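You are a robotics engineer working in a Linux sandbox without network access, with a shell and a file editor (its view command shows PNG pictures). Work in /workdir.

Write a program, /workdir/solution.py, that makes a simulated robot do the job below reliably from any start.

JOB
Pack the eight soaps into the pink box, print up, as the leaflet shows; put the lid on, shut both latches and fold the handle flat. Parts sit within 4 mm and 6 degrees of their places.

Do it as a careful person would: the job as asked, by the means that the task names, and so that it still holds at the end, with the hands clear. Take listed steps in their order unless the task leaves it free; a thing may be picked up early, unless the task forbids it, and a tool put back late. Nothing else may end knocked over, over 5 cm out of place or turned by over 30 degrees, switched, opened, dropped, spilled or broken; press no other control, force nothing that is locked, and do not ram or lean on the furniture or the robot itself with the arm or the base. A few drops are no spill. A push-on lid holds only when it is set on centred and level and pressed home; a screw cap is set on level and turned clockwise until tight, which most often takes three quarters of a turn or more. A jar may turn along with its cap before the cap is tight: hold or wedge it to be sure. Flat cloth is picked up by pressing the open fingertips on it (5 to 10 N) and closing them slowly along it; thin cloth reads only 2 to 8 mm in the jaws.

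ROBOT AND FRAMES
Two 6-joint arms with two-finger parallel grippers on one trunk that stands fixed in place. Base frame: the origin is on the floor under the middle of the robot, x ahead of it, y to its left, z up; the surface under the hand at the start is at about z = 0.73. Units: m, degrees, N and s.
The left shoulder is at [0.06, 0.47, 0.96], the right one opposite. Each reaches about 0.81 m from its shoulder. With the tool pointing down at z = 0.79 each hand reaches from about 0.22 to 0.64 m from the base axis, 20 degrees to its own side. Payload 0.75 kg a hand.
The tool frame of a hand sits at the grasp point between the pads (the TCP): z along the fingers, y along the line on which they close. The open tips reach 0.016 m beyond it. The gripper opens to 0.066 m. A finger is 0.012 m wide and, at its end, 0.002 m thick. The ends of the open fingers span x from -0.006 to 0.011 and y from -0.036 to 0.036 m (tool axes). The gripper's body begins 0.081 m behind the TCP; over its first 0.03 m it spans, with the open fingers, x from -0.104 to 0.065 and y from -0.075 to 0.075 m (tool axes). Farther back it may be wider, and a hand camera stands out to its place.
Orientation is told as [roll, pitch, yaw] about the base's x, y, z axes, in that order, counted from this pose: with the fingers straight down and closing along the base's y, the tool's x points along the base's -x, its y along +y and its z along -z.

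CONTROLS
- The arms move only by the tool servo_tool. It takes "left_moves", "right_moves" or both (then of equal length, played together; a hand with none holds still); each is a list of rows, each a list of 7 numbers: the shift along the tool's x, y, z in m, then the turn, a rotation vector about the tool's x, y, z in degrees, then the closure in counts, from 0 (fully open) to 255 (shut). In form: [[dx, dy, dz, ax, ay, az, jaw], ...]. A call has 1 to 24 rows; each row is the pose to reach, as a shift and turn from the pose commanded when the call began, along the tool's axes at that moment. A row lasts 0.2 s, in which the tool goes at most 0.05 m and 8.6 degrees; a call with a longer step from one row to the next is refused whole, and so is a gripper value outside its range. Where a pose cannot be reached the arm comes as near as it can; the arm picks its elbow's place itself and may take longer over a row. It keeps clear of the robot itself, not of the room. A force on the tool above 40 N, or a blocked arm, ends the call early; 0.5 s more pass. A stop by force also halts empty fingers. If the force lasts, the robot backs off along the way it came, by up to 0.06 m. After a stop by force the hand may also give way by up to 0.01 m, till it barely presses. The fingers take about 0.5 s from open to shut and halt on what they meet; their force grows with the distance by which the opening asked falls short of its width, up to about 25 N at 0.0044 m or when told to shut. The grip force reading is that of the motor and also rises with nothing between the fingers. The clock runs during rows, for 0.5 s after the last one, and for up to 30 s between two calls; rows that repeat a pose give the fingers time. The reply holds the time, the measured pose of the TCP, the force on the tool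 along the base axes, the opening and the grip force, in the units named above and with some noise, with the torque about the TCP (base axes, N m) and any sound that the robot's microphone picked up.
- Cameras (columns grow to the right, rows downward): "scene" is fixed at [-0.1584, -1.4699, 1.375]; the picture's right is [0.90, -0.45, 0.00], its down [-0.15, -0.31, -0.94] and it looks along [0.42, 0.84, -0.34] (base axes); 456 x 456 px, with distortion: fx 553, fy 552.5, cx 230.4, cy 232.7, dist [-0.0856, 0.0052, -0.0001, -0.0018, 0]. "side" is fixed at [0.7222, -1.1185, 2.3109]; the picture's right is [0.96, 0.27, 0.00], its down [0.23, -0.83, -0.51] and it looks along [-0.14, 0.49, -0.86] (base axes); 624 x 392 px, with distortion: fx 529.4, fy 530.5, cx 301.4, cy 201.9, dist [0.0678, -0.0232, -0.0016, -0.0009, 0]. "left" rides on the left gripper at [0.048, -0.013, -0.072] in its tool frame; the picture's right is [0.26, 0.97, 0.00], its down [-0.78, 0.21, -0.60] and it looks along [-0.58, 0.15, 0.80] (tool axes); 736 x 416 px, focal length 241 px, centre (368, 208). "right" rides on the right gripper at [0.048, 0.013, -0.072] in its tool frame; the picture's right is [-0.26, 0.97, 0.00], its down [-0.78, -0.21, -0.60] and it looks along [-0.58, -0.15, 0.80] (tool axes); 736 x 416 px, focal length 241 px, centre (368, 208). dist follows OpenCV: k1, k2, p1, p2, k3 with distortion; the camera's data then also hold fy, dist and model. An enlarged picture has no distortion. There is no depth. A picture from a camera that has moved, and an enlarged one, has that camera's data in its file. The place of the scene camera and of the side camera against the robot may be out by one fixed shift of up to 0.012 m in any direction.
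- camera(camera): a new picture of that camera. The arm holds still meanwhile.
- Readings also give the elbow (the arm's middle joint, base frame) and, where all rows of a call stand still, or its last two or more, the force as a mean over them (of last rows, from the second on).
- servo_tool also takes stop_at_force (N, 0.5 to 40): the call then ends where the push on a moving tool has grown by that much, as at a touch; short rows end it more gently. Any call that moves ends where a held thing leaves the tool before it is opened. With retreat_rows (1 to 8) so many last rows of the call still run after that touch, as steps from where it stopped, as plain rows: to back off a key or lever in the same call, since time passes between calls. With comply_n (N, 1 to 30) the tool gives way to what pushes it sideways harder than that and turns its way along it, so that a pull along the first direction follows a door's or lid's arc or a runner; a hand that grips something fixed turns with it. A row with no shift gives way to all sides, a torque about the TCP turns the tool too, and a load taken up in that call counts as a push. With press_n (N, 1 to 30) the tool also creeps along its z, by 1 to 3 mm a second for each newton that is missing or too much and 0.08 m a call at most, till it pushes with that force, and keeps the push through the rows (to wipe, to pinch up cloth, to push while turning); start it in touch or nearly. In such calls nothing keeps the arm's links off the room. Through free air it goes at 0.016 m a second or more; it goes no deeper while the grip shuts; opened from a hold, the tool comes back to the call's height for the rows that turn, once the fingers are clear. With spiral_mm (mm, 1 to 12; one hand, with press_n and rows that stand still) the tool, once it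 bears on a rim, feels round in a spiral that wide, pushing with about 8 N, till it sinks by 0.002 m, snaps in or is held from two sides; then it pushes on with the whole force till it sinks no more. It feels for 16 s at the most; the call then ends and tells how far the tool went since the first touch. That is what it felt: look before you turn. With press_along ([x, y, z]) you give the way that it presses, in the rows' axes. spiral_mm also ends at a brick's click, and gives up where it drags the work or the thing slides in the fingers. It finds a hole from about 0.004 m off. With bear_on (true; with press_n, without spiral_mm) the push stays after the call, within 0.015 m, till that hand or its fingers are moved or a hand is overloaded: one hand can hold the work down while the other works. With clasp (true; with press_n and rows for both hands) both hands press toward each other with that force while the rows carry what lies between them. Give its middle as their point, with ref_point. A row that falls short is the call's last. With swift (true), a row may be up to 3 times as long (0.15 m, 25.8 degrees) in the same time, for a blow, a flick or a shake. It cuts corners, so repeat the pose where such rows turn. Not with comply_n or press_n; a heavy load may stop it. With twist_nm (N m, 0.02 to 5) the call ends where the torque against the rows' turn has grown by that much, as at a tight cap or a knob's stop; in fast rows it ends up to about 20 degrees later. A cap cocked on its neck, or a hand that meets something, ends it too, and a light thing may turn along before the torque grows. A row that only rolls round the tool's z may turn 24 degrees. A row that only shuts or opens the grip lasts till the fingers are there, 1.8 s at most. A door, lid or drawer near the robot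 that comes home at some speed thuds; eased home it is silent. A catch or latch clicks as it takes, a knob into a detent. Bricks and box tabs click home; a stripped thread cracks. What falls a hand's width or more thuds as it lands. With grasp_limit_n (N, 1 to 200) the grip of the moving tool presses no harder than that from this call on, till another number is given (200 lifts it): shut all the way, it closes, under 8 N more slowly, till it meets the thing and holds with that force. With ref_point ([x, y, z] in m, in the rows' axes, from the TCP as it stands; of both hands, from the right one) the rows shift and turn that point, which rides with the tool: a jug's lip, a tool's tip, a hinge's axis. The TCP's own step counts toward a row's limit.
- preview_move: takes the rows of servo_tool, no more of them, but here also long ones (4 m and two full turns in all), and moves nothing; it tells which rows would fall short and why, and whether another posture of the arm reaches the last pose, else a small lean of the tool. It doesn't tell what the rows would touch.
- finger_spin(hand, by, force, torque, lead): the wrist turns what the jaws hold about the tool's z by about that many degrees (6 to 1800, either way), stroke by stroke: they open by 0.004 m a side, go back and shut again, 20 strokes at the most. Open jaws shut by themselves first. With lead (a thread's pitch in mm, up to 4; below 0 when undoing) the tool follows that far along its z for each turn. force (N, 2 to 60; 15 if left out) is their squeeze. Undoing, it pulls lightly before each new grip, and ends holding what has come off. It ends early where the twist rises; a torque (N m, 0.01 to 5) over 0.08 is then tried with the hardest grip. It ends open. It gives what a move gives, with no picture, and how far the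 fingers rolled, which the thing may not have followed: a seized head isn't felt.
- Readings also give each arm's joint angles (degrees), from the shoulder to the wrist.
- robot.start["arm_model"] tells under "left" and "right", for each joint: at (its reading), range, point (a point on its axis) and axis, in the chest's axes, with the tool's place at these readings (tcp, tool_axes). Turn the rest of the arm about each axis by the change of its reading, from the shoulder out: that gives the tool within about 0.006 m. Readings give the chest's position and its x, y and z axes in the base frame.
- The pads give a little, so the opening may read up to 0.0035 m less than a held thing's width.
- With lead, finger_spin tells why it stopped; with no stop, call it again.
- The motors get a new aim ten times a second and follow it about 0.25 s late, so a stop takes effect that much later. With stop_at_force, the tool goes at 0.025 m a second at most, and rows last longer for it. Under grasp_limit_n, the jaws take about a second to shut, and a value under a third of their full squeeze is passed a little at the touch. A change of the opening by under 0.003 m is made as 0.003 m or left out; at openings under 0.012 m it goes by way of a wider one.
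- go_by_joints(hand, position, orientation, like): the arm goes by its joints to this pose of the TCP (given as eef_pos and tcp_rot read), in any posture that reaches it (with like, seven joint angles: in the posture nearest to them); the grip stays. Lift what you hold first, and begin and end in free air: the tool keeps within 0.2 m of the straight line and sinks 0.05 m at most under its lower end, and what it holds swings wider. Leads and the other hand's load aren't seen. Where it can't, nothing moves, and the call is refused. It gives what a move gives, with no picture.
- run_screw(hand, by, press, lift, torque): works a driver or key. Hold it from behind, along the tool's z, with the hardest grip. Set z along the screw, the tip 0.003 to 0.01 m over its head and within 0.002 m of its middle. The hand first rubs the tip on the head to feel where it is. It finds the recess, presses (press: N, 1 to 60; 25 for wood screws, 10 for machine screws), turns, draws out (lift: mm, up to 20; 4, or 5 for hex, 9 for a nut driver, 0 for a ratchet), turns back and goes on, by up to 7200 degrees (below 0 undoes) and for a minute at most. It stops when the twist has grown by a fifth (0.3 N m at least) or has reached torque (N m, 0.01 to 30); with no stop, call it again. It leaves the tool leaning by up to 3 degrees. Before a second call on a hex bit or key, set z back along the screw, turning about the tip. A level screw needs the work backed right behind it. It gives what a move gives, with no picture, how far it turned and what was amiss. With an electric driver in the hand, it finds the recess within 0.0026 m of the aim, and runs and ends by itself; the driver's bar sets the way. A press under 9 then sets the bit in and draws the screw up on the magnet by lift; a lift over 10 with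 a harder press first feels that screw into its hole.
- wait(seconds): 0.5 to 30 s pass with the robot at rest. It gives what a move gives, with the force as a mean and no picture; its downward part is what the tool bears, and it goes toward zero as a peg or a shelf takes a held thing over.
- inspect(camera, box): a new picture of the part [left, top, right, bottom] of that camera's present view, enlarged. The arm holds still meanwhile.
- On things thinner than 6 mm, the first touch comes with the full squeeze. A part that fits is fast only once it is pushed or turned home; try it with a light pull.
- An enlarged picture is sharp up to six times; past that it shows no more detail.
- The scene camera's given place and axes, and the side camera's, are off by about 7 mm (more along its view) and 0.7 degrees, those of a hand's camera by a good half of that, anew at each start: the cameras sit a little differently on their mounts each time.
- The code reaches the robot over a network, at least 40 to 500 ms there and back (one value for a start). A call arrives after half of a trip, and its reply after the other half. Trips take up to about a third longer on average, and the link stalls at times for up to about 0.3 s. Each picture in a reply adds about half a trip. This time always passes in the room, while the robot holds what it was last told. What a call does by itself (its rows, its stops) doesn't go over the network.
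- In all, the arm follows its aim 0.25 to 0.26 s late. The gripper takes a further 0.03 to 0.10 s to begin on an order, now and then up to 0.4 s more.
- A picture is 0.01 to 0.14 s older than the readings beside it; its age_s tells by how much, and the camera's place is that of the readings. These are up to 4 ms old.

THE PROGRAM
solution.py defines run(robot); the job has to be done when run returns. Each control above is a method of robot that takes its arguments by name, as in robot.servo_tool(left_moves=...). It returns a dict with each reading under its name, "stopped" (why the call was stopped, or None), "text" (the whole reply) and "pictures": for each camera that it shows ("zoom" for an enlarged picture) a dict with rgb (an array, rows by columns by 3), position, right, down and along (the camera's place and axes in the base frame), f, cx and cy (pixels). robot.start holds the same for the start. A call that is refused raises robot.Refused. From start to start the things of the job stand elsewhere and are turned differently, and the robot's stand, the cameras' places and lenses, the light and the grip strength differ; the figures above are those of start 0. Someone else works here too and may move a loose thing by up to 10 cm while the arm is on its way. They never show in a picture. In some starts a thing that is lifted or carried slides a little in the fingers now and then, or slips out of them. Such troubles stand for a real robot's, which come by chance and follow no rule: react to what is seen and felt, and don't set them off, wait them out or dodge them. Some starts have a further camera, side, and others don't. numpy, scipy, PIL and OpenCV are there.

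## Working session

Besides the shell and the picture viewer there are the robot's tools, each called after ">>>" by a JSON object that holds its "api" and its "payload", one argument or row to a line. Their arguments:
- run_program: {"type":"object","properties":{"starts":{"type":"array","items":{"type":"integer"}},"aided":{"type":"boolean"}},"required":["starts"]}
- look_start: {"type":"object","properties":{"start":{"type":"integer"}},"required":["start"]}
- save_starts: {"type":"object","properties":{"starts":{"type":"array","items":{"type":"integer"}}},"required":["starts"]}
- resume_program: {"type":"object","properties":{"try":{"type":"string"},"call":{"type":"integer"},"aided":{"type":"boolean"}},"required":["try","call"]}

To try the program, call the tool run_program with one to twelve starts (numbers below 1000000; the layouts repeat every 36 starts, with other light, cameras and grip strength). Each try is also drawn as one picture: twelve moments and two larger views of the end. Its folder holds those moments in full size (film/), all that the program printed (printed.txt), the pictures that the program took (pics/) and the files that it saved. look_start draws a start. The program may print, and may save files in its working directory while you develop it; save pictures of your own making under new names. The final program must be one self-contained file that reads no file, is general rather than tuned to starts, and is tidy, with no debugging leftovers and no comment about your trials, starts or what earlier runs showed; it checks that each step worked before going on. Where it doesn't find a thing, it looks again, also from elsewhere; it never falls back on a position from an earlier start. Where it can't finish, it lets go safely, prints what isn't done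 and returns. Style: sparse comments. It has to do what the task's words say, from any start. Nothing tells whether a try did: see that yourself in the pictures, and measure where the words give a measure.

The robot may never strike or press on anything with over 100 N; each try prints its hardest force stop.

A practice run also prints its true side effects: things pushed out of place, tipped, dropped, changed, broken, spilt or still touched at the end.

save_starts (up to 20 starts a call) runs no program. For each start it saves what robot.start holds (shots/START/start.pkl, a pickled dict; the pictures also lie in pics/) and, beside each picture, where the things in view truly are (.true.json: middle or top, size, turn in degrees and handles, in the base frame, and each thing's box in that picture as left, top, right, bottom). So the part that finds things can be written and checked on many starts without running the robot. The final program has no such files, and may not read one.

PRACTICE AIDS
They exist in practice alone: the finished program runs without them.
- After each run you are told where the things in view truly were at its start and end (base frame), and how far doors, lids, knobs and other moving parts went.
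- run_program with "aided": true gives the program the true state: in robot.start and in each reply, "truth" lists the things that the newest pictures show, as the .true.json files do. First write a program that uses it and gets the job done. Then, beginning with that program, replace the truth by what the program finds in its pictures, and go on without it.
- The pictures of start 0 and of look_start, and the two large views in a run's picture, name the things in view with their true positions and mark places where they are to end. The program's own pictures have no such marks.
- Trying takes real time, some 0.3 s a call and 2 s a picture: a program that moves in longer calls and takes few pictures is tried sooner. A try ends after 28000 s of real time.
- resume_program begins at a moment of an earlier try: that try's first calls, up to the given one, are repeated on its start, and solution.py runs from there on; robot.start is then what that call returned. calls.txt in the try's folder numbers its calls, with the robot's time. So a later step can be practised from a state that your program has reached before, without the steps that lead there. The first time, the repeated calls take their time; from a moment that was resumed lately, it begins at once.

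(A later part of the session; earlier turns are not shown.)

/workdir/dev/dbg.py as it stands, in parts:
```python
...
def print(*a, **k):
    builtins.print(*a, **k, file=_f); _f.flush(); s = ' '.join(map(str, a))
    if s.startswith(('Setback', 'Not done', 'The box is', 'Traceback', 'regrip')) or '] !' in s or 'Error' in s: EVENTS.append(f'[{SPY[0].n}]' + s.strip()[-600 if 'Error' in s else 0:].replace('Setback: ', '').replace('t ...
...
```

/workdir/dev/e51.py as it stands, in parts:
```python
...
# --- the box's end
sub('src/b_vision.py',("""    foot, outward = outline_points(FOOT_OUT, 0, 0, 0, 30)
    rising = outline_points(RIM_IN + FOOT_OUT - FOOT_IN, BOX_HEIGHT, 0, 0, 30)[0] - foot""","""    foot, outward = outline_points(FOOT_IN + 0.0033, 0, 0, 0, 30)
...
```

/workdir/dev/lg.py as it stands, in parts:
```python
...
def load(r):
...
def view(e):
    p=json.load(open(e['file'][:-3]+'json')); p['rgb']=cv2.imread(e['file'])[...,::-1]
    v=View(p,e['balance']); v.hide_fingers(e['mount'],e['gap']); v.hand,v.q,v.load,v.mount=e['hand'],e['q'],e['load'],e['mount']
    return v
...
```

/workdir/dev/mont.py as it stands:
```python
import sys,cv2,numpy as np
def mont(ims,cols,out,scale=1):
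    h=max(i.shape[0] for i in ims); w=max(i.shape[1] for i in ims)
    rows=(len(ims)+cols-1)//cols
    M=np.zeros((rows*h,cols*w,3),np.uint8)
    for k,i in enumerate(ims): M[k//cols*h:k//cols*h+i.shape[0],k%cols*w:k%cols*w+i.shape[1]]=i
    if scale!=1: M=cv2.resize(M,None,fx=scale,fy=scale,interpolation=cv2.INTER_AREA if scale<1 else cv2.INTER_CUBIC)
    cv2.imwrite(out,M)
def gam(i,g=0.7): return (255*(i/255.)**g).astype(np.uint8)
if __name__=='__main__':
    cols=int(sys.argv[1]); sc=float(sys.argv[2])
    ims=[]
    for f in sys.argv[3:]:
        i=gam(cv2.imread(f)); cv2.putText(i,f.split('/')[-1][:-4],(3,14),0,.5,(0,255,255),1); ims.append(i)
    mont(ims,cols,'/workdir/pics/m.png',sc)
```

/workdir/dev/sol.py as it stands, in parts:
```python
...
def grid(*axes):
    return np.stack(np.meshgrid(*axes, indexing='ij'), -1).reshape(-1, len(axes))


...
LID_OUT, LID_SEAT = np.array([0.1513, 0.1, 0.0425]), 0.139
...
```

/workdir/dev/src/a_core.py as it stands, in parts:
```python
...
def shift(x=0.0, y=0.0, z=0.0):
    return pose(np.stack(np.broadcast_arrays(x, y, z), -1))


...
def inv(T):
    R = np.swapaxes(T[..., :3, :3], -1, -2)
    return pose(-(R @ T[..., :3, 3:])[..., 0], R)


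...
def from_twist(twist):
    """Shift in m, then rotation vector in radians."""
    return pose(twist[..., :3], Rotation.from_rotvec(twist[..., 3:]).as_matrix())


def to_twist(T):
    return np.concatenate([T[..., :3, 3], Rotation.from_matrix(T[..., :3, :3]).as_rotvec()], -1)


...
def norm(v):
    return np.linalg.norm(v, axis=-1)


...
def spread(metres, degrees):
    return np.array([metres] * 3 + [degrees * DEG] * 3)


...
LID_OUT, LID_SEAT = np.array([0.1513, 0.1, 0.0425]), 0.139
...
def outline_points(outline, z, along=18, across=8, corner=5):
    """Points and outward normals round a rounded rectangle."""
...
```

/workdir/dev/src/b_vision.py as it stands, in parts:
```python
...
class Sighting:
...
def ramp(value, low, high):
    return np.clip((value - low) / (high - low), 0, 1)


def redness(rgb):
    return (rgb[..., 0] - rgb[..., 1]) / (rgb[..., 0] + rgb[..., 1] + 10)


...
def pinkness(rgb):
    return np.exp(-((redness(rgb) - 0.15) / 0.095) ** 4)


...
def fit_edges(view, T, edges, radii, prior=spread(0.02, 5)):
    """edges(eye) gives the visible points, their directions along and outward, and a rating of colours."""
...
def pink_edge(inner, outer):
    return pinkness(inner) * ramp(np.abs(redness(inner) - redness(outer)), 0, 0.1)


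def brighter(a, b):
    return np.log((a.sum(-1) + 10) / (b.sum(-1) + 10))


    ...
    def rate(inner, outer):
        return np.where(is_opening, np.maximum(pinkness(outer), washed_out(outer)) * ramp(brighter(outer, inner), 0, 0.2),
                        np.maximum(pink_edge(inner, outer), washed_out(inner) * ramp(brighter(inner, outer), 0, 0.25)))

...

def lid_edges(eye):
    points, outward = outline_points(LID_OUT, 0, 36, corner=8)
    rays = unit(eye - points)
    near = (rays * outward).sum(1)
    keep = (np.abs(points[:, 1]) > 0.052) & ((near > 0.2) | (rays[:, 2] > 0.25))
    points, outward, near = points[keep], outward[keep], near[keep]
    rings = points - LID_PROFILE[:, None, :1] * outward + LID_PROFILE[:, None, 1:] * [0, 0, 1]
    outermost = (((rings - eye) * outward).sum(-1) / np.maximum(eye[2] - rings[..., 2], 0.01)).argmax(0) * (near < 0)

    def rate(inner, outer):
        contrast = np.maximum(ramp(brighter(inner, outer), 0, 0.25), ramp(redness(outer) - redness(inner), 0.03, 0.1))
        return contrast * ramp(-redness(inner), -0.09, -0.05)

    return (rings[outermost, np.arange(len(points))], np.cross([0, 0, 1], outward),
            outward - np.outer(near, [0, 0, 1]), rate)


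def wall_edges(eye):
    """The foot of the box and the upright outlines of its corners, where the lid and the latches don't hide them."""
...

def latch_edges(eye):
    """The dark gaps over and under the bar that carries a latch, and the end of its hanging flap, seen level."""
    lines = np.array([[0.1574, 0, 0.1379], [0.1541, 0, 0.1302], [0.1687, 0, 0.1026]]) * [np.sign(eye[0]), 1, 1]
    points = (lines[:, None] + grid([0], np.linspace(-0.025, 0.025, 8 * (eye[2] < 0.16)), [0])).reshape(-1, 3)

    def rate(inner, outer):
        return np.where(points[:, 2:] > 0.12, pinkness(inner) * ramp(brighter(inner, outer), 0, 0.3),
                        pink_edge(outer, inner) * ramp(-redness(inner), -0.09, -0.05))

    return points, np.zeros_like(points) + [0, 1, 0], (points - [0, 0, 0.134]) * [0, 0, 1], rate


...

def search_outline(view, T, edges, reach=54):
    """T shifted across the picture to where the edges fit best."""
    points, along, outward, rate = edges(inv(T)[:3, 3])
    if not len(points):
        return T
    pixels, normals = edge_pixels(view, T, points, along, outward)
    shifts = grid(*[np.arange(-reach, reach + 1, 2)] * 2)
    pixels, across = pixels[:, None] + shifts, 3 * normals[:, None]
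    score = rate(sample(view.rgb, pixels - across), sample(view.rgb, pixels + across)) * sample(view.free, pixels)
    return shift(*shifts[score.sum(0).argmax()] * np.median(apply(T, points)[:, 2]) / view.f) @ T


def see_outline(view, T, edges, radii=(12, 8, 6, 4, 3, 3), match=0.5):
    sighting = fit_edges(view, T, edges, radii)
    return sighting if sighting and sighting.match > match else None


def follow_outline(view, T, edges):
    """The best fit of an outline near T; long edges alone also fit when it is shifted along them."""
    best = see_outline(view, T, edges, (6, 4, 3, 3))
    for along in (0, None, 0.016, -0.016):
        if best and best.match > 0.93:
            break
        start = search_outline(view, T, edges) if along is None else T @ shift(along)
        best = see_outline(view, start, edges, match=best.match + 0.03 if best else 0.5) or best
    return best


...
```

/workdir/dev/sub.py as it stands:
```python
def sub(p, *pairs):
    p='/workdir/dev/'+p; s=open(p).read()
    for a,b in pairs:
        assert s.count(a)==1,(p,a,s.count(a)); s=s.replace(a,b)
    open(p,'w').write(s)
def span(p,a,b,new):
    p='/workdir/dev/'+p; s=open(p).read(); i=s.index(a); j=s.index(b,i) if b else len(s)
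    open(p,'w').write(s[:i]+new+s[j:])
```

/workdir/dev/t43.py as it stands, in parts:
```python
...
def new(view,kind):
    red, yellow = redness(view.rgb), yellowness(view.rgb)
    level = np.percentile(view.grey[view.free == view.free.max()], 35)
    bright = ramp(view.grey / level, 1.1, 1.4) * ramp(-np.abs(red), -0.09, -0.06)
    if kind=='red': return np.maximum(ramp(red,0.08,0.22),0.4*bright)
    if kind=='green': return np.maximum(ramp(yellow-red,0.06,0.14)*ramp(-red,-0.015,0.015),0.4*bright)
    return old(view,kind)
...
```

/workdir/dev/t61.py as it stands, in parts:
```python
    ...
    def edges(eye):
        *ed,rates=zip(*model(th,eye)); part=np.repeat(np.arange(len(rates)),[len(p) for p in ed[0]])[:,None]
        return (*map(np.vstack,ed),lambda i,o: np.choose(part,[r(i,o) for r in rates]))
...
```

```bash
cd /workdir/dev; cat src/j_close.py; cat dbg.py r1.py t63.py
```

```text
# ---------------------------------------------------------------- lid, latches and handle

LATCH_HINGE = shift(0.158, 0, -0.013)
HANDLE_HINGE = up(0.018)
HANDLE = np.array([[side * x, 0, r] for side in (1, -1) for x, r in (
    (0.005, 0.0345), (0.015, 0.0345), (0.025, 0.0345), (0.035, 0.0338), (0.043, 0.031), (0.05, 0.026),
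    (0.054, 0.019), (0.053, 0.012))])


# The lower fingertip's ways round a latch's hinge, in mm outward and up. Its pad first drags the hanging
# flap out by its end, then gets under it, lifts it and tips it toward the lid.
BEFORE_FLAP, UNDER_FLAP = (14, -33), (-3, -33)
DRAG_OUT = [(-3, -24), (7, -22), (16, -17), (22, -25), BEFORE_FLAP]
LIFT = [(0, -23), (9, -17), (16, -8), (19, 4), (16, 13), (11, 18), (6, 18), (1, 18), (-4, 18)]


def latch_tools(hinge, end, lean, swing, path):
    """Poses of a hand that points at the box's end, one finger over the other, its camera toward the robot."""
    x, z = np.transpose(path) / 1000
    turned = turn('z', swing) @ turn('y', lean) @ DOWN @ turn('z', end)
    tip = TIP @ shift(0, -np.sign(turned[2, 1]) * OPEN / 2)
    return hinge @ shift(x + 0.0045 * abs(np.sin(swing * DEG)), 0.02 * np.sin(swing * DEG), z) @ turned @ inv(tip)


def handle_angle(view, lid):
    """How far the handle leans from upright toward the lid's y: where the picture is bluer than on both sides."""
    angles = np.arange(-94.0, 95)
    bar = view.project(apply(lid @ HANDLE_HINGE @ turn('x', -angles), HANDLE))
    along = np.concatenate([np.gradient(half, axis=1) for half in np.split(bar, 2, 1)], 1)
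    across = unit(along)[..., ::-1] * [1, -1] * view.f / norm(lid[:3, 3])
    blue = blur(blueness(view.rgb), 0.8)
    inner = np.mean([sample(blue, bar + k * across) for k in (-0.0015, 0, 0.0015)], 0)
    outer = np.mean([sample(blue, bar + k * across) for k in (-0.007, 0.007)], 0)
    score = (np.clip(inner - outer, -0.01, 0.04) * (sample(view.free, bar) > 0.99)).mean(1)
    print('handle score', score.max().round(4))  # DEBUG
    return angles[score.argmax()] if score.max() > 0.006 else None


def flap_hangs(view, lid):
    """Whether the pink bar behind the latch toward the lid's x shows; None if the fingers hide the place."""
    bar = view.project(apply(lid @ LATCH_HINGE, grid([-0.004, 0, 0.0026], np.linspace(-0.02, 0.02, 9), [0.009])))
    shown = sample(view.free, bar) > 0.99
    return bool(np.median(redness(sample(view.rgb, bar))[shown]) > 0.05) if shown.sum() > 2 else None


def lid_rise(lid):
    """How far the highest edge of a lid stands above its place on the box."""
    return apply(lid, outline_points(LID_OUT, 0)[0])[:, 2].max() - TABLE - LID_SEAT


class Closing(Packing):
    def __init__(self, robot):
        super().__init__(robot)
        self.seated = self.latched = self.folded = False
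        self.open_ends, self.off_centre = [-90, 90], []

    def lid_frame(self, end=90):
        """The lid's pose with x toward the robot's left (90) or right (-90)."""
        lid = up(LID_SEAT) @ self.pose(self.box)
        return lid @ turn('z', 180 * (lid[1, 0] * end < 0))

    def seat_for(self, arm, grip):
        """The lid's place in the box's frame, the way round that suits the arm."""
        return max((flat(0, 0, flip, LID_SEAT) for flip in (0, 180)),
                   key=lambda T: joint_margin(arm.joints_for(HOVER @ self.pose(self.box) @ T @ grip)))

    def try_seat(self, arm, seat):
        """Lowers the lid; gives how high it stays."""
        def over(height):
            return up(height) @ self.pose(self.box) @ seat @ inv(arm.grasp)

        arm.line(over(0.022), learn=True)
        arm.settle(over(0.015), arm.grasp)
        self.check_held(arm)
        arm.settle(over(0.013), arm.grasp)
        self.lower(arm, over(-0.001), arm.grasp, 0.004)
        self.check_held(arm)
        lid = inv(self.pose(self.box)) @ arm.tool @ arm.grasp  # DEBUG
        print('lid', (lid[:3, 3] * 1000).round(1), tilt_of(lid).round(1), arm.force, true_lid(arm))  # DEBUG
        return lid_rise(arm.tool @ arm.grasp)

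    def put_lid(self):
        self.off_centre = [soap.name for index, soap in self.filled.items() if self.misfit(index) > 1]
        self.station_box()
        arm, grip = self.take('right'), LID_HOLDS[0].grip
        self.look_in_box(arm)
        # The lid will hide the box, so the arm first sees it from the posture that sets the lid on.
        self.glance(arm, self.box, up(0.03) @ self.pose(self.box) @ self.seat_for(arm, grip) @ grip)
        self.fetch('lid', LID_HOLDS)
        seat = self.seat_for(arm, inv(arm.grasp))
        arm.travel(HOVER @ self.pose(self.box) @ seat @ inv(arm.grasp), self.layout())
        self.check_held(arm)
        for x, y in ((0, 0), (4, 0), (-4, 0), (0, 3.5), (0, -3.5), (7, 0), (-7, 0)):
            high = self.try_seat(arm, shift(x / 1000, y / 1000) @ seat)
            if not 0.0065 < high < 0.025:
                break
            arm.line(up(0.02) @ arm.tool, step=0.012)
            self.check_held(arm)
        if high > 0.0065:
            raise Setback('the lid does not go down')
        self.lid.packed = True
        self.release(arm, TABLE + LID_SEAT)
        arm.line(up(0.06) @ arm.tool, step=0.015)

    def write_off(self, arm):
        thing = arm.held
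        super().write_off(arm)
        if thing is self.lid and self.over_box(self.pose(thing)[:3, 3]):
            thing.packed = True

    def lift_off(self, arm, lid):
        self.estimate.put(self.lid, lid)
        self.lid.lean, arm.opening = inv(self.pose(self.lid)) @ lid, LID_HOLDS[0].opening
        T = max((lid @ hold.grip for hold in LID_HOLDS[:2]), key=lambda T: joint_margin(arm.joints_for(T)))
        arm.travel(HOVER @ T, self.layout())
        self.grasp(arm, self.lid, T, 0.04)

    def press_home(self, arm, lid):
        """Presses on the raised end of a lid that one latch holds, and draws it away from that latch."""
        lid = lid @ turn('z', 180 * (lid[2, 0] < 0))
        T, arm.opening = flat(*apply(lid, [[0.1, 0, 0.02]])[0][:2], 0, lid[2, 3] + 0.1 * lid[2, 0] + 0.02) @ grip_pose(0, 0, 0), 0.02
        arm.travel(HOVER @ T, self.layout())
        arm.line(up(0.01) @ T, learn=True)
        for along in (0, 0.005, 0.01):
            arm.press(up(-0.006) @ pose(along * lid[:3, 0]) @ T, 10)
        arm.line(HOVER @ arm.tool)
        self.open_ends = [-90, 90]

    def check_lid(self):
        """Looks whether the lid lies flat on the box."""
        arm = self.take('right')
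        arm.opening = OPEN
        for distance, aside in BOX_VIEWS:
            arm.travel(self.box_view(arm, distance + 0.03, aside), self.layout())
            view = arm.picture()
            view.hide_fingers(arm.mount, arm.gap)
            sighting = follow_outline(view, inv(self.camera(view)) @ self.lid_frame(), lid_edges)
            if sighting:
                break
        else:
            self.lid.packed, self.lid.known, self.lid.z = self.latched, False, TABLE
            raise Setback('the lid is not seen on the box')
        lid = self.camera(view) @ sighting.T
        print('lid rise', round(lid_rise(lid) * 1000, 1), tilt_of(lid).round(1), sighting.match)  # DEBUG
        if lid_rise(lid) > 0.007:
            (self.press_home if self.latched else self.lift_off)(arm, lid)
            raise Setback('the lid lay askew')
        self.seated = True
        self.look_in_box(arm, 0.25)

    def see_closed(self, view, end=90):
        """The lid's frame as this picture's camera sees it."""
        if self.box not in view.sightings:
            self.box.known = False
            raise Setback('the box is not where it was')
        return view.sightings[self.box].T @ inv(self.pose(self.box)) @ self.lid_frame(end)

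    def look_close(self, arm):
        """The arm's errors are little known where it points level, so each picture may shift it."""
        self.estimate.doubt_arm(arm.hand, spread(0.003, 0.4))
        a = inv(self.pose(self.box)) @ arm.tool @ TIP  # DEBUG
        view = self.observe(arm)
        print('surprise', round(self.estimate.surprise), ((inv(self.pose(self.box)) @ arm.tool @ TIP - a)[:3, 3] * 1000).round(1))  # DEBUG
        return view

    def sight_end(self, arm, places):
        """Looks at the box's end from one place after the other till it shows."""
        for place in places:
            arm.travel(place, self.layout())
            if self.box in self.look_close(arm).sightings:
                return
        self.box.known = False
        raise Setback('the box is not where it was')

    def line_up(self, end):
        """Brings an arm before a latch; gives the arm, its poses along a path and a place to look from."""
        self.search([self.box])
        others = self.layout(self.box, self.lid)
        for swing, lean, hand in itertools.product((0, 10, -10, 20, -20, 30, -30, 42, -42), (88, 80), HANDS):
            def tools(*path):
                return latch_tools(self.lid_frame(end) @ LATCH_HINGE, end, lean, swing, path)

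            def place(height):
                return up(height) @ tools(UNDER_FLAP)[0] @ shift(0.03, 0, -0.075)

            way = np.concatenate([[place(0.11), place(0)], tools(UNDER_FLAP, *LIFT)])
            q = self.arms[hand].joints_for(way)
            if joint_margin(q).min() > 3 and q[:, 2].min() > 20 and gaps(others, apply(way, gripper_points(OPEN))).min() > 0.015:
                arm = self.take(hand)
                arm.opening = OPEN
                self.sight_end(arm, map(place, (0.11, 0.14, 0.08)))
                self.sight_end(arm, map(place, (0, -0.01)))
                print('stroke', hand, swing, lean, q[2])  # DEBUG
                return arm, tools, place(0.11)
        raise Setback('a latch is out of reach')

    def stroke_latch(self, end):
        """Gives whether the latch clicked, and whether its flap still hangs."""
        arm, tools, place = self.line_up(end)
        def say(tag, p):  # DEBUG
            print(tag, p, (self.lid_frame(end)[:3, :3].T @ arm.miss(tools(p)[0]) * 1000).round(1), arm.force, (arm.command - arm.q).round(1))  # DEBUG
        for point in ((24, -44), (20, -24), BEFORE_FLAP):
            arm.line(*tools(point), learn=True)
        self.look_close(arm)
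        arm.clicked = False
        for way in (DRAG_OUT, LIFT):
            for point in (BEFORE_FLAP, UNDER_FLAP):
                arm.settle(tools(point)[0], across=0.002, upright=0.002, tries=3)
                say('at', point)  # DEBUG
            for point in way:
                T = tools(point)[0]
                arm.line(T, step=0.008)
                if not arm.clicked:
                    arm.settle(T, across=0.003, upright=0.003, tries=2)
                say('at', point)  # DEBUG
                if arm.clicked or norm(arm.miss(T)) > 0.009:
                    break
        arm.line(shift(*0.025 * self.lid_frame(end)[:3, 0]) @ arm.tool, place)
        self.estimate.loosen(self.box, (0.003, 0.003, 1))
        view = self.look_close(arm)
        hangs = flap_hangs(view, self.see_closed(view, end)) if self.box in view.sightings else None
        print('latch', arm.clicked, hangs, angles(arm))  # DEBUG
        return arm.clicked, not arm.clicked if hangs is None else hangs

    def shut_latch(self):
        """A latch clicks as it takes; one that stays up through three silent strokes was shut already."""
        for _ in range(3):
            clicked, hangs = self.stroke_latch(self.open_ends[0])
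            if hangs:
                self.seated = False
                raise Setback('a latch has not shut')
            if clicked:
                break
        self.open_ends, self.latched = self.open_ends[1:], True

    def see_handle(self):
        self.search([self.box])
        arm = self.take('right')
        arm.opening = 0.03
        for distance, aside in ((0.28, 40), (0.24, 28), (0.3, 55)):
            lid = self.lid_frame()
            view = self.look_at(arm, lid[:3, 3] + [0, 0, 0.02], distance, yaw_of(lid) - np.array([aside, 50]), (36, 28), (0, -0.45, 1))
            angle = handle_angle(view, self.see_closed(view))
            print('handle', angle, angles(arm))  # DEBUG
            if angle is not None:
                return arm, angle
        raise Setback('the handle is not seen')

    def push_handle(self, arm, side, path):
        """Leads both fingertips along a path: mm toward one side of the handle's hinge and over it."""
        hinge, path = self.lid_frame() @ HANDLE_HINGE, np.array(path) / 1000
        for tilt in (0, 8, 16, 24):
            tools = hinge @ shift(0, side * path[:, 0], path[:, 1]) @ turn('z', -90) @ grip_pose(tilt, 0, 0)
            if arm.joints_for(tools)[:, 2].min() > 17:
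                break
        arm.travel(up(0.03) @ tools[0], self.layout())
        arm.line(tools[0], learn=True)
        arm.settle(tools[0], across=0.001, upright=0.002)
        arm.line(*tools[1:], step=0.008)
        print('pushed', (arm.miss(tools[-1]) * 1000).round(1), arm.force)  # DEBUG
        arm.line(up(0.03) @ shift(*(tools[-2] - tools[-1])[:3, 3] / 2) @ tools[-1])

    def fold_handle(self):
        """The handle folds to one side only; a light nudge tells which."""
        arm, angle = self.see_handle()
        side = 1 if angle > -3 else -1
        for depth in (0, 2, 4, 6, 8):
            if abs(angle) < 13:
                self.push_handle(arm, side, [(-21, 28), (depth, 28)])
                before, angle = angle, self.see_handle()[1]
                side *= 1 if side * (angle - before) > 4 else -1
        if abs(angle) < 13:
            raise Setback('the handle does not give')
        for depth in (2, 0, -4, -8):
            if abs(angle) >= 84:
                break
            reach, height = 34.5 * np.sin(abs(angle) * DEG), 34.5 * np.cos(angle * DEG)
            self.push_handle(arm, np.sign(angle), [(-21, 28), (0, 27), (12, 21), (22, 12)] if abs(angle) < 50
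                             else [(reach, height + 12), (33, height / 2), (34, min(depth, 0))])
            angle = self.see_handle()[1]
            if abs(angle) < 13:
                break
        if abs(angle) < 84:
            raise Setback('the handle is not flat')
        self.folded = True


import pickle, time, traceback
np.set_printoptions(suppress=True, precision=4, linewidth=170)
LOG = []
import builtins
_f = open('log.txt', 'w'); EVENTS = []
def print(*a, **k):
    builtins.print(*a, **k, file=_f); _f.flush(); s = ' '.join(map(str, a))
    if s.startswith(('Setback', 'Not done', 'The box is', 'Traceback', 'regrip')) or '] !' in s or 'Error' in s: EVENTS.append(f'[{SPY[0].n}]' + s.strip()[-600 if 'Error' in s else 0:].replace('Setback: ', '').replace('the ', ''))
SPY = []
class Spy:
    def __init__(s, r): s.r, s.start, s.Refused, s.n, s.truth = r, r.start, r.Refused, 0, {}
    def __getattr__(s, k):
        def f(**kw):
            rep = getattr(s.r, k)(**kw); s.n += 1
            for l in rep['text'].split('\n'):
                if any(w in l.lower() for w in ('reach', 'sound', 'hear', 'stopped', 'click', 'thud', 'slip', 'left the')): print(f'   [{s.n}] !', l[:200])
            if rep.get('truth') and k == 'camera': s.truth = rep['truth']
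            return rep
        return f
def report(job):
    for t in job.things + [job.leaflet]: print('  ', t.kind, t.known, job.estimate.x[t.slots].round(3), end=';')
    print()
_obs = Scene.observe
def observe(self, arm):
    v = _obs(self, arm)
    LOG.append(dict(n=arm.robot.n, hand=arm.hand, q=v.q, load=v.load, gap=arm.gap, mount=v.mount, balance=arm.balance, grasp=v.grasp, cam=self.camera(v), truth=arm.robot.truth,
                    poses=[(t.kind, self.pose(t), t.known) for t in self.things], seen=[(self.things.index(t), s.T, s.information, s.match, s.seen) for t, s in v.sightings.items()]))
    print(f'   [{arm.robot.n}] {arm.hand[0]} sees', ' '.join(f'{t.kind[0]}{s.match:.2f}' for t, s in v.sightings.items()), 'lost:' + ''.join(t.kind[0] for t in self.things if t.found and not t.known) if any(t.found and not t.known for t in self.things) else '',
          '' if not arm.held else 'NOT IN HAND' if v.grasp is None else f'tip in {arm.held.kind} {((inv(v.grasp) @ TIP)[:3, 3] * 1000).round(1)} {Rotation.from_matrix((inv(v.grasp) @ inv(DOWN))[:3, :3]).as_euler("xyz", degrees=True).round(1)}')
    return v
Scene.observe = observe
GO = []
_go = Arm.go
def go(self, way, step=0.02, learn=True, dwell=False):
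    q0, c0 = self.q, self.command
    _go(self, way, step, learn, dwell)
    GO.append(dict(n=self.robot.n, hand=self.hand, q0=q0, c0=c0, way=np.array(way), command=self.command, q=self.q, load=self.load, learn=learn, step=step, force=self.force))
Arm.go = go
def guarded(f):
    def run(robot):
        SPY.append(Spy(robot))
        try: f(SPY[0])
        except Exception: print(traceback.format_exc()[-900:])
        builtins.print('; '.join(EVENTS)[-1100:], 'wall', round(time.time() - T0))
        pickle.dump(LOG, open('log.pkl', 'wb')); pickle.dump(GO, open('go.pkl', 'wb'))
    return run
def true_off(job, index):
    tr = job.arms['right'].robot.truth
    if not tr: return None
    tr = tr if isinstance(tr, list) else tr.get('things', tr)
    mid = lambda t: np.array(t['centre'])
    yaw = lambda t: t['yaw']
    try:
        b = [t for t in tr if t['name'] == 'storage box'][0]
        B = flat(*mid(b)[:2], yaw(b)); B = B @ turn('z', 180 * ((inv(B) @ job.pose(job.box))[0, 0] < 0))
        S = B @ slot_pose(index); c = (S @ up(-SOAP[SLOTS[index][0]][2] / 2))[:3, 3]
        s = min((t for t in tr if t['name'] == 'soap pack'), key=lambda t: norm(mid(t) - c))
        return (S[:3, :3].T @ (mid(s) - c) * 1000).round(1), round(wrap(yaw(s) - yaw_of(S), 180), 1)
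    except Exception as e: return repr(e)
def resumed(robot, path=None):
    st = dict(robot.wait(seconds=0.5))
    if path:
        import sys, types
        class U(pickle.Unpickler):
            def find_class(s, m, n): return globals()[n] if n in ('Job', 'Arm', 'Thing', 'Estimate', 'Scene') else super().find_class(m, n)
        job = Job.__new__(Job); job.__dict__ = U(open(path, 'rb')).load()
        job.pose = job.estimate.pose; job.robot = robot
        for t in job.things + [job.leaflet]: t.name = NAMES[t.kind]; t.__dict__.setdefault('lean', None)
        for k, v in dict(surveyed=True, open_ends=[-90, 90], folded=False, seated=False, latched=False, off_centre=[], tries=[0] * 8).items(): job.__dict__.setdefault(k, v)
        for a in job.arms.values(): a.robot = robot; a.clicked = False; a.read(st); a.__dict__.setdefault('learnt_at', a.q)
        return job
    st['pictures'] = {h: robot.camera(camera=h)['pictures'][h] for h in HANDS}
    robot.start = st
    return Job(robot)
def save(job, name='state.pkl'):
    import sys, types
    m = sys.modules.setdefault(Job.__module__, types.ModuleType(Job.__module__))
    for c in (Job, Arm, Thing, Estimate): setattr(m, c.__name__, c)
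    rs = [a.robot for a in job.arms.values()]
    for a in job.arms.values(): a.robot = None
    pickle.dump({k: v for k, v in job.__dict__.items() if k not in ('pose', 'robot', 'filled')}, open(name, 'wb'))
    for a, r in zip(job.arms.values(), rs): a.robot = r
def zoom(job, arm, point, k=4):
    v = arm.picture() if False else None
    cam = arm.tool @ arm.mount; P = apply(inv(cam), [point])[0]; u = P[:2] / P[2] * 241.3 + [368, 208]
    w, h = 368 / k, 208 / k; u = np.clip(u, [w, h], [736 - w, 416 - h])
    p = arm.robot.inspect(camera=arm.hand, box=[int(x) for x in (u[0] - w, u[1] - h, u[0] + w, u[1] + h)])['pictures']['zoom']
    LOG.append(dict(n=arm.robot.n, hand=arm.hand, cam=cam, zoom=(p['f'], p['cx'], p['cy']), poses=[(t.kind, job.pose(t), t.known) for t in job.things], q=arm.q, zaxes=camera_place(p), given=forward(arm.hand, arm.q) @ arm.given_mount))
    print('zoom', arm.robot.n)
def angles(arm):
    tr = arm.robot.truth; tr = tr if isinstance(tr, list) else tr.get('things', [])
    return [(t['name'].split()[-2][0] + t['name'].split()[-1][0], t['now']) for t in tr if 'now' in t] + [t['centre'][:2] + [t['yaw']] for t in tr if t['name'] == 'storage box']
def checkpoint(job):
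    n = job.robot.n; save(job, f's{n}.pkl'); print('-- checkpoint', n, 'cpu', round(time.process_time()), 'wall', round(time.time() - T0))
T0 = time.time()
def true_lid(arm):
    tr = {t['name']: t for t in arm.robot.truth or []}
    return [(tr[k]['centre'], tr[k]['yaw'], tr[k].get('tilt')) for k in ('soap box lid', 'storage box') if k in tr]
@guarded
def run(robot):
    Job(robot).work()
from lg import *
A=pickle.load(open('ends2.pkl','rb')); E3,_=pickle.load(open('ends3.pkl','rb')); new={(e['run'],e['n']):e['T'] for e in E3}
rng=np.random.default_rng(0); R={}
for e in A:
    if e['run'][:3]!='026': continue
    v=view(e); ref=fit_edges(v,new.get((e['run'],e['n']),e['best']),closed_edges,(6,4,3,3))
    s=np.sign(inv(ref.T)[0,3]); pt=shift(.165*s,0,.11)
    for k in range(2):
        T=ref.T@pt@from_twist(rng.normal(size=6)*spread(*((.008,1.5),(.003,.6),(.003,.6))[e['kind']]))@inv(pt)
        f=follow_outline(v,T,closed_edges); err=norm(((f.T-ref.T)@pt)[:3,3])*1000 if f else 99
        R.setdefault((e['hand'],e['kind']),[]).append((ref.match,err))
        if err>5: print(e['run'],e['n'],e['kind'],round(ref.match,2),f and round(f.match,2),round(err,1))
for k,r in R.items(): r=np.array(r); print(k,len(r),np.percentile(r[:,0],[0,10,50]).round(2),np.percentile(r[:,1],[50,90,100]).round(1))
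```

```bash
cd /workdir/dev; cat sub.py; cat > e52.py <<'EOF'
from sub import *
span('src/b_vision.py','def latch_edges(eye):','def search_outline(','''def latch_lines(eye, lines):
    """Level lines across the latch on the near end; they show only from low down."""
    lines = np.array(lines) * [np.sign(eye[0]), 1, 1]
    points = (lines[:, None] + grid([0], np.linspace(-0.025, 0.025, 8 * (eye[2] < 0.16)), [0])).reshape(-1, 3)
    return points, np.zeros_like(points) + [0, 1, 0], (points - [0, 0, 0.134]) * [0, 0, 1]


def closed_edges(eye):
    """The box with its lid on: lid, walls, the gaps round the bar that carries a latch, and the flap's end."""
    seat = np.array([0, 0, LID_SEAT])
    points, *rest = lid_edges(eye - seat)
    *edges, rates = zip(
        (points + seat, *rest), wall_edges(eye),
        (*latch_lines(eye, [[0.1574, 0, 0.1379], [0.1541, 0, 0.1302]]),
         lambda inner, outer: pinkness(inner) * ramp(brighter(inner, outer), 0, 0.3)),
        (*latch_lines(eye, [[0.1687, 0, 0.1026]]),
         lambda inner, outer: pink_edge(outer, inner) * ramp(-redness(inner), -0.09, -0.05)))
    part = np.repeat(range(len(rates)), [len(points) for points in edges[0]])[:, None]
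    return (*map(np.vstack, edges), lambda inner, outer: np.choose(part, [rate(inner, outer) for rate in rates]))


''')
EOF
python e52.py; cd ..; python dev/build.py dev/dbg.py dev/r1.py; sed -n '/^def latch_lines/,/^def see_outline/p' dev/sol.py; cd dev; time python t63.py
```

```text
def sub(p, *pairs):
    p='/workdir/dev/'+p; s=open(p).read()
    for a,b in pairs:
        assert s.count(a)==1,(p,a,s.count(a)); s=s.replace(a,b)
    open(p,'w').write(s)
def span(p,a,b,new):
    p='/workdir/dev/'+p; s=open(p).read(); i=s.index(a); j=s.index(b,i) if b else len(s)
    open(p,'w').write(s[:i]+new+s[j:])
def latch_lines(eye, lines):
    """Level lines across the latch on the near end; they show only from low down."""
    lines = np.array(lines) * [np.sign(eye[0]), 1, 1]
    points = (lines[:, None] + grid([0], np.linspace(-0.025, 0.025, 8 * (eye[2] < 0.16)), [0])).reshape(-1, 3)
    return points, np.zeros_like(points) + [0, 1, 0], (points - [0, 0, 0.134]) * [0, 0, 1]


def closed_edges(eye):
    """The box with its lid on: lid, walls, the gaps round the bar that carries a latch, and the flap's end."""
    seat = np.array([0, 0, LID_SEAT])
    points, *rest = lid_edges(eye - seat)
    *edges, rates = zip(
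        (points + seat, *rest), wall_edges(eye),
        (*latch_lines(eye, [[0.1574, 0, 0.1379], [0.1541, 0, 0.1302]]),
         lambda inner, outer: pinkness(inner) * ramp(brighter(inner, outer), 0, 0.3)),
        (*latch_lines(eye, [[0.1687, 0, 0.1026]]),
         lambda inner, outer: pink_edge(outer, inner) * ramp(-redness(inner), -0.09, -0.05)))
    part = np.repeat(range(len(rates)), [len(points) for points in edges[0]])[:, None]
    return (*map(np.vstack, edges), lambda inner, outer: np.choose(part, [rate(inner, outer) for rate in rates]))


def search_outline(view, T, edges, reach=54):
    """T shifted across the picture to where the edges fit best."""
    points, along, outward, rate = edges(inv(T)[:3, 3])
    if not len(points):
        return T
    pixels, normals = edge_pixels(view, T, points, along, outward)
    shifts = grid(*[np.arange(-reach, reach + 1, 2)] * 2)
    pixels, across = pixels[:, None] + shifts, 3 * normals[:, None]
    score = rate(sample(view.rgb, pixels - across), sample(view.rgb, pixels + across)) * sample(view.free, pixels)
    return shift(*shifts[score.sum(0).argmax()] * np.median(apply(T, points)[:, 2]) / view.f) @ T


def see_outline(view, T, edges, radii=(12, 8, 6, 4, 3, 3), match=0.5):
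026_start122 604 1 0.75 0.78 7.8
026_start128 597 1 0.75 0.79 6.2
026_start136 596 1 0.83 0.86 7.8
026_start139 605 0 0.83 0.83 16.3
026_start139 632 0 0.83 0.85 15.3
026_start139 635 0 0.85 0.87 13.9
026_start139 660 0 0.83 0.81 18.5
026_start143 499 0 0.95 0.82 20.9
026_start143 521 0 0.91 0.79 16.3
026_start147 444 0 0.85 0.84 8.7
026_start147 465 0 0.86 0.79 16.0
('right', 0) 40 [0.83 0.85 0.87] [ 0.   0.2 16. ]
('right', 1) 20 [0.97 0.98 0.99] [0.1 0.2 0.3]
('right', 2) 20 [0.74 0.82 0.86] [0.1 1.8 2. ]
('left', 0) 62 [0.83 0.83 0.92] [ 0.   0.6 20.9]
('left', 1) 32 [0.62 0.64 0.86] [0.3 3.8 7.8]
('left', 2) 30 [0.68 0.71 0.85] [0.1 1.4 2.3]
real	0m40.819s
user	0m40.204s
sys	0m0.653s
```

```bash
cd /workdir/dev; cat > t64.py <<'EOF'
from lg import *
A=pickle.load(open('ends2.pkl','rb')); E3,_=pickle.load(open('ends3.pkl','rb')); new={(e['run'],e['n']):e['T'] for e in E3}
rng=np.random.default_rng(0); R={}
for e in A:
    if e['run'][:3]!='026': continue
    v=view(e); ref=fit_edges(v,new.get((e['run'],e['n']),e['best']),closed_edges,(6,4,3,3))
    s=np.sign(inv(ref.T)[0,3]); pt=shift(.165*s,0,.11)
    for k in range(2):
        d=rng.normal(size=6)*spread(*((.008,1.5),(.003,.6),(.003,.6))[e['kind']])
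        if e['run'][-3:] not in ('139','143','147','136','122','128'): continue
        T=ref.T@pt@from_twist(d)@inv(pt)
        f=follow_outline(v,T,closed_edges); err=norm(((f.T-ref.T)@pt)[:3,3])*1000 if f else 99
        if err>5: print(e['run'],e['n'],e['kind'],round(ref.match,2),f and round(f.match,2),round(err,1),'start',(d/spread(.001,1)).round(1),'end',(to_twist(inv(ref.T@pt)@f.T@pt)/spread(.001,1)).round(1), 'eye',inv(ref.T)[:3,3].round(2))
EOF
python t64.py; cat lg.py t57.py
```

```text
026_start122 604 1 0.75 0.78 7.8 start [ 2.1 -2.3  4.3  0.4  0.5  0.7] end [ 7.4  2.3 -0.6 -0.4  3.  -0. ] eye [-0.3  -0.08  0.15]
026_start128 597 1 0.75 0.79 6.2 start [-4.   1.1  3.9  0.3 -1.  -0.4] end [-5.8 -2.2 -0.5  0.3 -2.1 -0.1] eye [0.3  0.08 0.15]
026_start136 596 1 0.83 0.86 7.8 start [-3.1  1.9 -4.6 -0.3  0.  -0.8] end [ 0.2  7.8  0.1  0.1 -0.4  3.5] eye [0.3  0.09 0.14]
026_start139 605 0 0.83 0.83 16.3 start [ 7.8 -2.8  6.  -1.  -1.   0.9] end [16.2  0.   1.7 -1.3  0.   0. ] eye [-0.32 -0.08  0.25]
026_start139 632 0 0.83 0.85 15.3 start [ 6.8 -4.8 11.   0.5  0.7  0.8] end [15.2 -0.   1.9 -1.7 -0.1  0.1] eye [-0.33 -0.07  0.25]
026_start139 635 0 0.85 0.87 13.9 start [-20.1  -2.5   1.1   0.7   0.2  -1. ] end [13.7  0.2  2.  -1.9 -0.1  0. ] eye [-0.32 -0.07  0.26]
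026_start139 660 0 0.83 0.81 18.5 start [ 3.7  4.2 11.  -2.7  2.6  1.9] end [18.2  0.1  3.5 -2.4  0.3  0.1] eye [-0.32 -0.07  0.25]
026_start143 499 0 0.95 0.82 20.9 start [ 2.4  9.3 14.  -1.1 -1.3  0.1] end [20.7 -0.3  2.6 -0.9  0.7  0. ] eye [-0.31 -0.09  0.26]
026_start143 521 0 0.91 0.79 16.3 start [ 7.2 17.6  5.9 -2.1 -4.  -0.1] end [15.9 -0.   3.7 -2.1  0.4 -0. ] eye [-0.32 -0.08  0.26]
026_start147 444 0 0.85 0.84 8.7 start [ 6.6  5.6 -9.6  1.5 -0.3  1.2] end [ 8.  -0.   3.3 -1.3 -0.5  0. ] eye [ 0.31 -0.08  0.25]
026_start147 465 0 0.86 0.79 16.0 start [ 7.6 -5.9  5.7  1.   1.1  2.5] end [15.9  0.1  1.9 -0.9 -0.1  0.1] eye [ 0.32 -0.08  0.26]
import sys,os,pickle,glob,json
sys.path.insert(0,'/workdir/dev')
from sol import *
from mont import mont,gam
np.set_printoptions(suppress=True, precision=4, linewidth=170)
def rundir(r): return glob.glob(f'/workdir/runs/{r}*')[0]
def load(r):
    d=rundir(r); L=pickle.load(open(d+'/log.pkl','rb'))
    calls=[l.split() for l in open(d+'/calls.txt') if l[0].isdigit()]
    cams=[int(c[0]) for c in calls if c[3] in('camera','inspect')]
    files=sorted((f for f in glob.glob(d+'/pics/*.png') if not os.path.basename(f).startswith('000')),key=lambda f:int(os.path.basename(f).split('_')[0]))
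    m=dict(zip(cams[::-1],files[::-1])); off=0
    off=cams[-1]-max(e['n'] for e in L) if int(calls[-1][0])>L[-1]['n']+60 else 0
    for e in L: e['file']=m.get(e['n']+off)
    return {e['n']:e for e in L}
def view(e):
    p=json.load(open(e['file'][:-3]+'json')); p['rgb']=cv2.imread(e['file'])[...,::-1]
    v=View(p,e['balance']); v.hide_fingers(e['mount'],e['gap']); v.hand,v.q,v.load,v.mount=e['hand'],e['q'],e['load'],e['mount']
    return v
def img(e,g=0.7):
    i=gam(cv2.imread(e['file']),g); cv2.putText(i,str(e['n']),(3,14),0,.5,(0,255,255),1); return i
def dots(i,v,T,pts,c=(0,255,0)):
    P=apply(T,pts)
    for u in v.project(P[P[:,2]>0.01]):
        if np.abs(u).max()<3000: cv2.circle(i,tuple(np.round((u-.5)*16).astype(int)),12,c,-1,cv2.LINE_AA,4)
if __name__=='__main__':
    L=load(sys.argv[1]); mont([img(L[int(n)]) for n in sys.argv[4:]],int(sys.argv[2]),'/workdir/pics/m.png',float(sys.argv[3]))
from lg import *
def draw(i,v,T,edges=closed_edges):
    pts,al,ou,rate=edges(inv(T)[:3,3]); px,nm=edge_pixels(v,T,pts,al,ou); off,cl=find_edges(v,px,nm,3,rate)
    ok=(sample(v.free,px)>.99)&(apply(T,pts)[:,2]>.02)
    for u,o,c in zip(px[ok],off[ok],cl[ok]):
        cv2.circle(i,tuple(np.round((u-.5)*16).astype(int)),16,(0,255,0) if c>.25 and abs(o)<1 else (0,160,255) if c>.25 else (0,0,255),-1,cv2.LINE_AA,4)
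if __name__=='__main__':
    out=[]
    for a in sys.argv[3:]:
        s,ns=a.split(':'); L=load(s)
        for n in ns.split(','):
            e=L[int(n)]; i=img(e); v=view(e); cv2.putText(i,s,(260,14),0,.5,(0,255,255),1)
            T=e['seen'][0][1] if e['seen'] else inv(e['cam'])@e['poses'][0][1]
            draw(i,v,T); out.append(i[:,200:700])
    mont(out,int(sys.argv[1]),'/workdir/pics/m.png',float(sys.argv[2]))
```

```bash
cd /workdir/dev; python t57.py 2 1.5 026_start139:605 026_start143:499 026_start122:604 026_start136:596
```

```text
(no output)
```

View /workdir/pics/m.png

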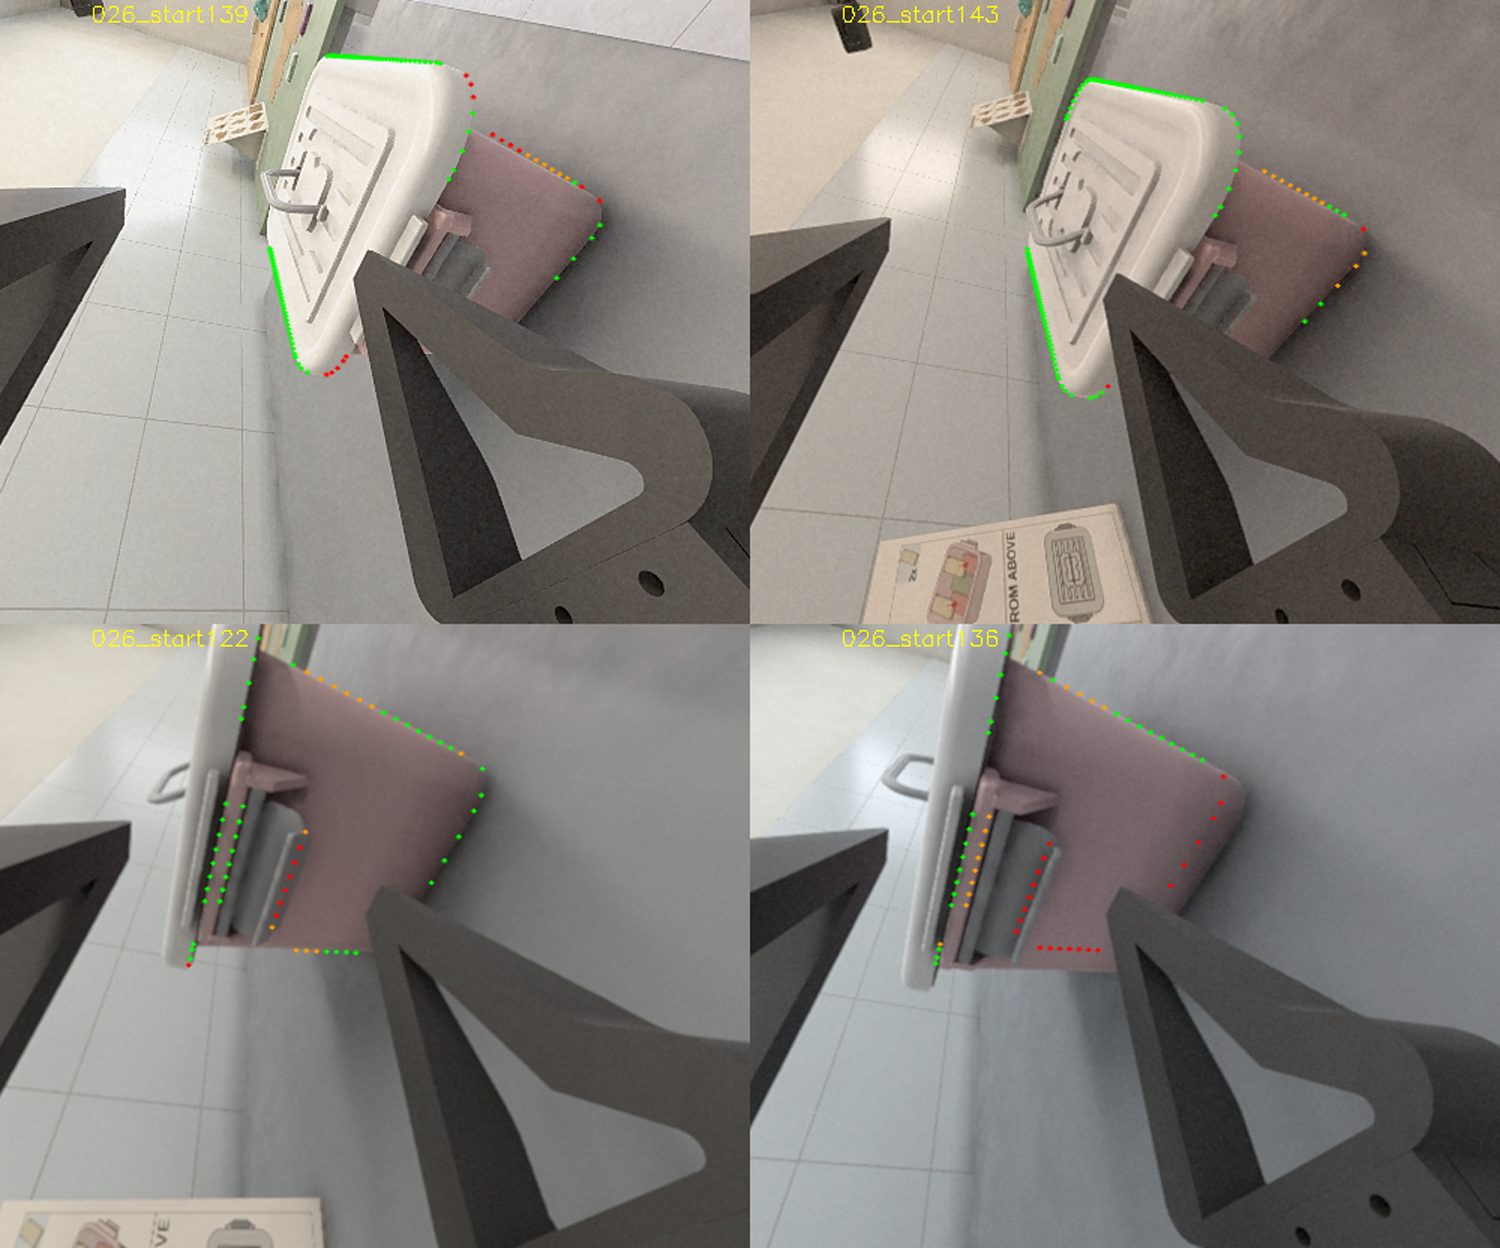

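```bash
cd /workdir/dev; cat > e53.py <<'EOF'
from sub import *
sub('src/b_vision.py',('''def lid_edges(eye):
    points, outward = outline_points(LID_OUT, 0, 36, corner=8)''','''def lid_edges(eye, count=36):
    points, outward = outline_points(LID_OUT, 0, count, corner=8)'''),
('points, *rest = lid_edges(eye - seat)','points, *rest = lid_edges(eye - seat, 12)'))
EOF
python e53.py; cd ..; python dev/build.py dev/dbg.py dev/r1.py; cd dev; time python t63.py
```

```text
026_start122 572 0 0.83 0.75 14.3
026_start122 604 1 0.75 0.78 7.8
026_start127 547 0 0.98 None 99
026_start128 597 1 0.75 0.79 6.2
026_start136 596 1 0.83 0.86 7.8
026_start139 605 0 0.72 0.72 16.0
026_start139 632 0 0.72 0.7 18.1
026_start139 658 0 0.73 None 99
026_start139 660 0 0.76 0.7 13.6
026_start143 499 0 0.9 0.78 13.0
026_start143 521 0 0.89 0.66 16.1
026_start147 465 0 0.81 0.65 16.5
('right', 0) 40 [0.76 0.78 0.85] [ 0.   0.6 99. ]
('right', 1) 20 [0.97 0.98 0.99] [0.1 0.2 0.3]
('right', 2) 20 [0.74 0.82 0.86] [0.1 1.8 2. ]
('left', 0) 62 [0.72 0.75 0.9 ] [ 0. 12. 99.]
('left', 1) 32 [0.62 0.64 0.86] [0.3 3.8 7.8]
('left', 2) 30 [0.68 0.71 0.85] [0.1 1.4 2.3]
real	0m31.875s
user	0m32.016s
sys	0m0.388s
```

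```bash
cd /workdir/dev; cat > e54.py <<'EOF'
from sub import *
sub('src/b_vision.py',('''def lid_edges(eye, count=36):
    points, outward = outline_points(LID_OUT, 0, count, corner=8)''','''def lid_edges(eye):
    points, outward = outline_points(LID_OUT, 0, 36, corner=8)'''),
('points, *rest = lid_edges(eye - seat, 12)','points, *rest = lid_edges(eye - seat)'),
('''    for along in (0, None, 0.016, -0.016):
        if best and best.match > 0.93:
            break
        start = search_outline(view, T, edges) if along is None else T @ shift(along)
        best = see_outline(view, start, edges, match=best.match + 0.03 if best else 0.5) or best
''','''    for along in (0, None, 0.016, -0.016):
        if best and best.match > 0.93:
            break
        start = search_outline(view, T, edges) if along is None else (best.T if best and along else T) @ shift(along)
        best = see_outline(view, start, edges, match=best.match + 0.02 if best else 0.5) or best
'''))
EOF
python e54.py; cd ..; python dev/build.py dev/dbg.py dev/r1.py; cd dev; time python t63.py
```

```text
026_start122 604 1 0.75 0.78 7.8
026_start122 609 2 0.76 0.78 7.1
026_start128 562 0 0.89 0.68 33.9
026_start128 597 1 0.75 0.79 6.2
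026_start139 605 0 0.83 0.83 16.3
026_start139 632 0 0.83 0.85 15.3
026_start139 635 0 0.85 0.87 13.9
026_start139 660 0 0.83 0.81 18.5
026_start139 683 0 0.83 0.85 11.9
026_start139 683 0 0.83 0.86 11.1
('right', 0) 40 [0.83 0.85 0.87] [ 0.   0.2 33.9]
('right', 1) 20 [0.97 0.98 0.99] [0.1 0.2 0.3]
('right', 2) 20 [0.74 0.82 0.86] [0.1 1.8 2. ]
('left', 0) 62 [0.83 0.83 0.92] [ 0.   0.6 18.5]
('left', 1) 32 [0.62 0.64 0.86] [0.2 2.2 7.8]
('left', 2) 30 [0.68 0.71 0.85] [0.1 1.4 7.1]
real	0m38.973s
user	0m39.070s
sys	0m0.489s
```

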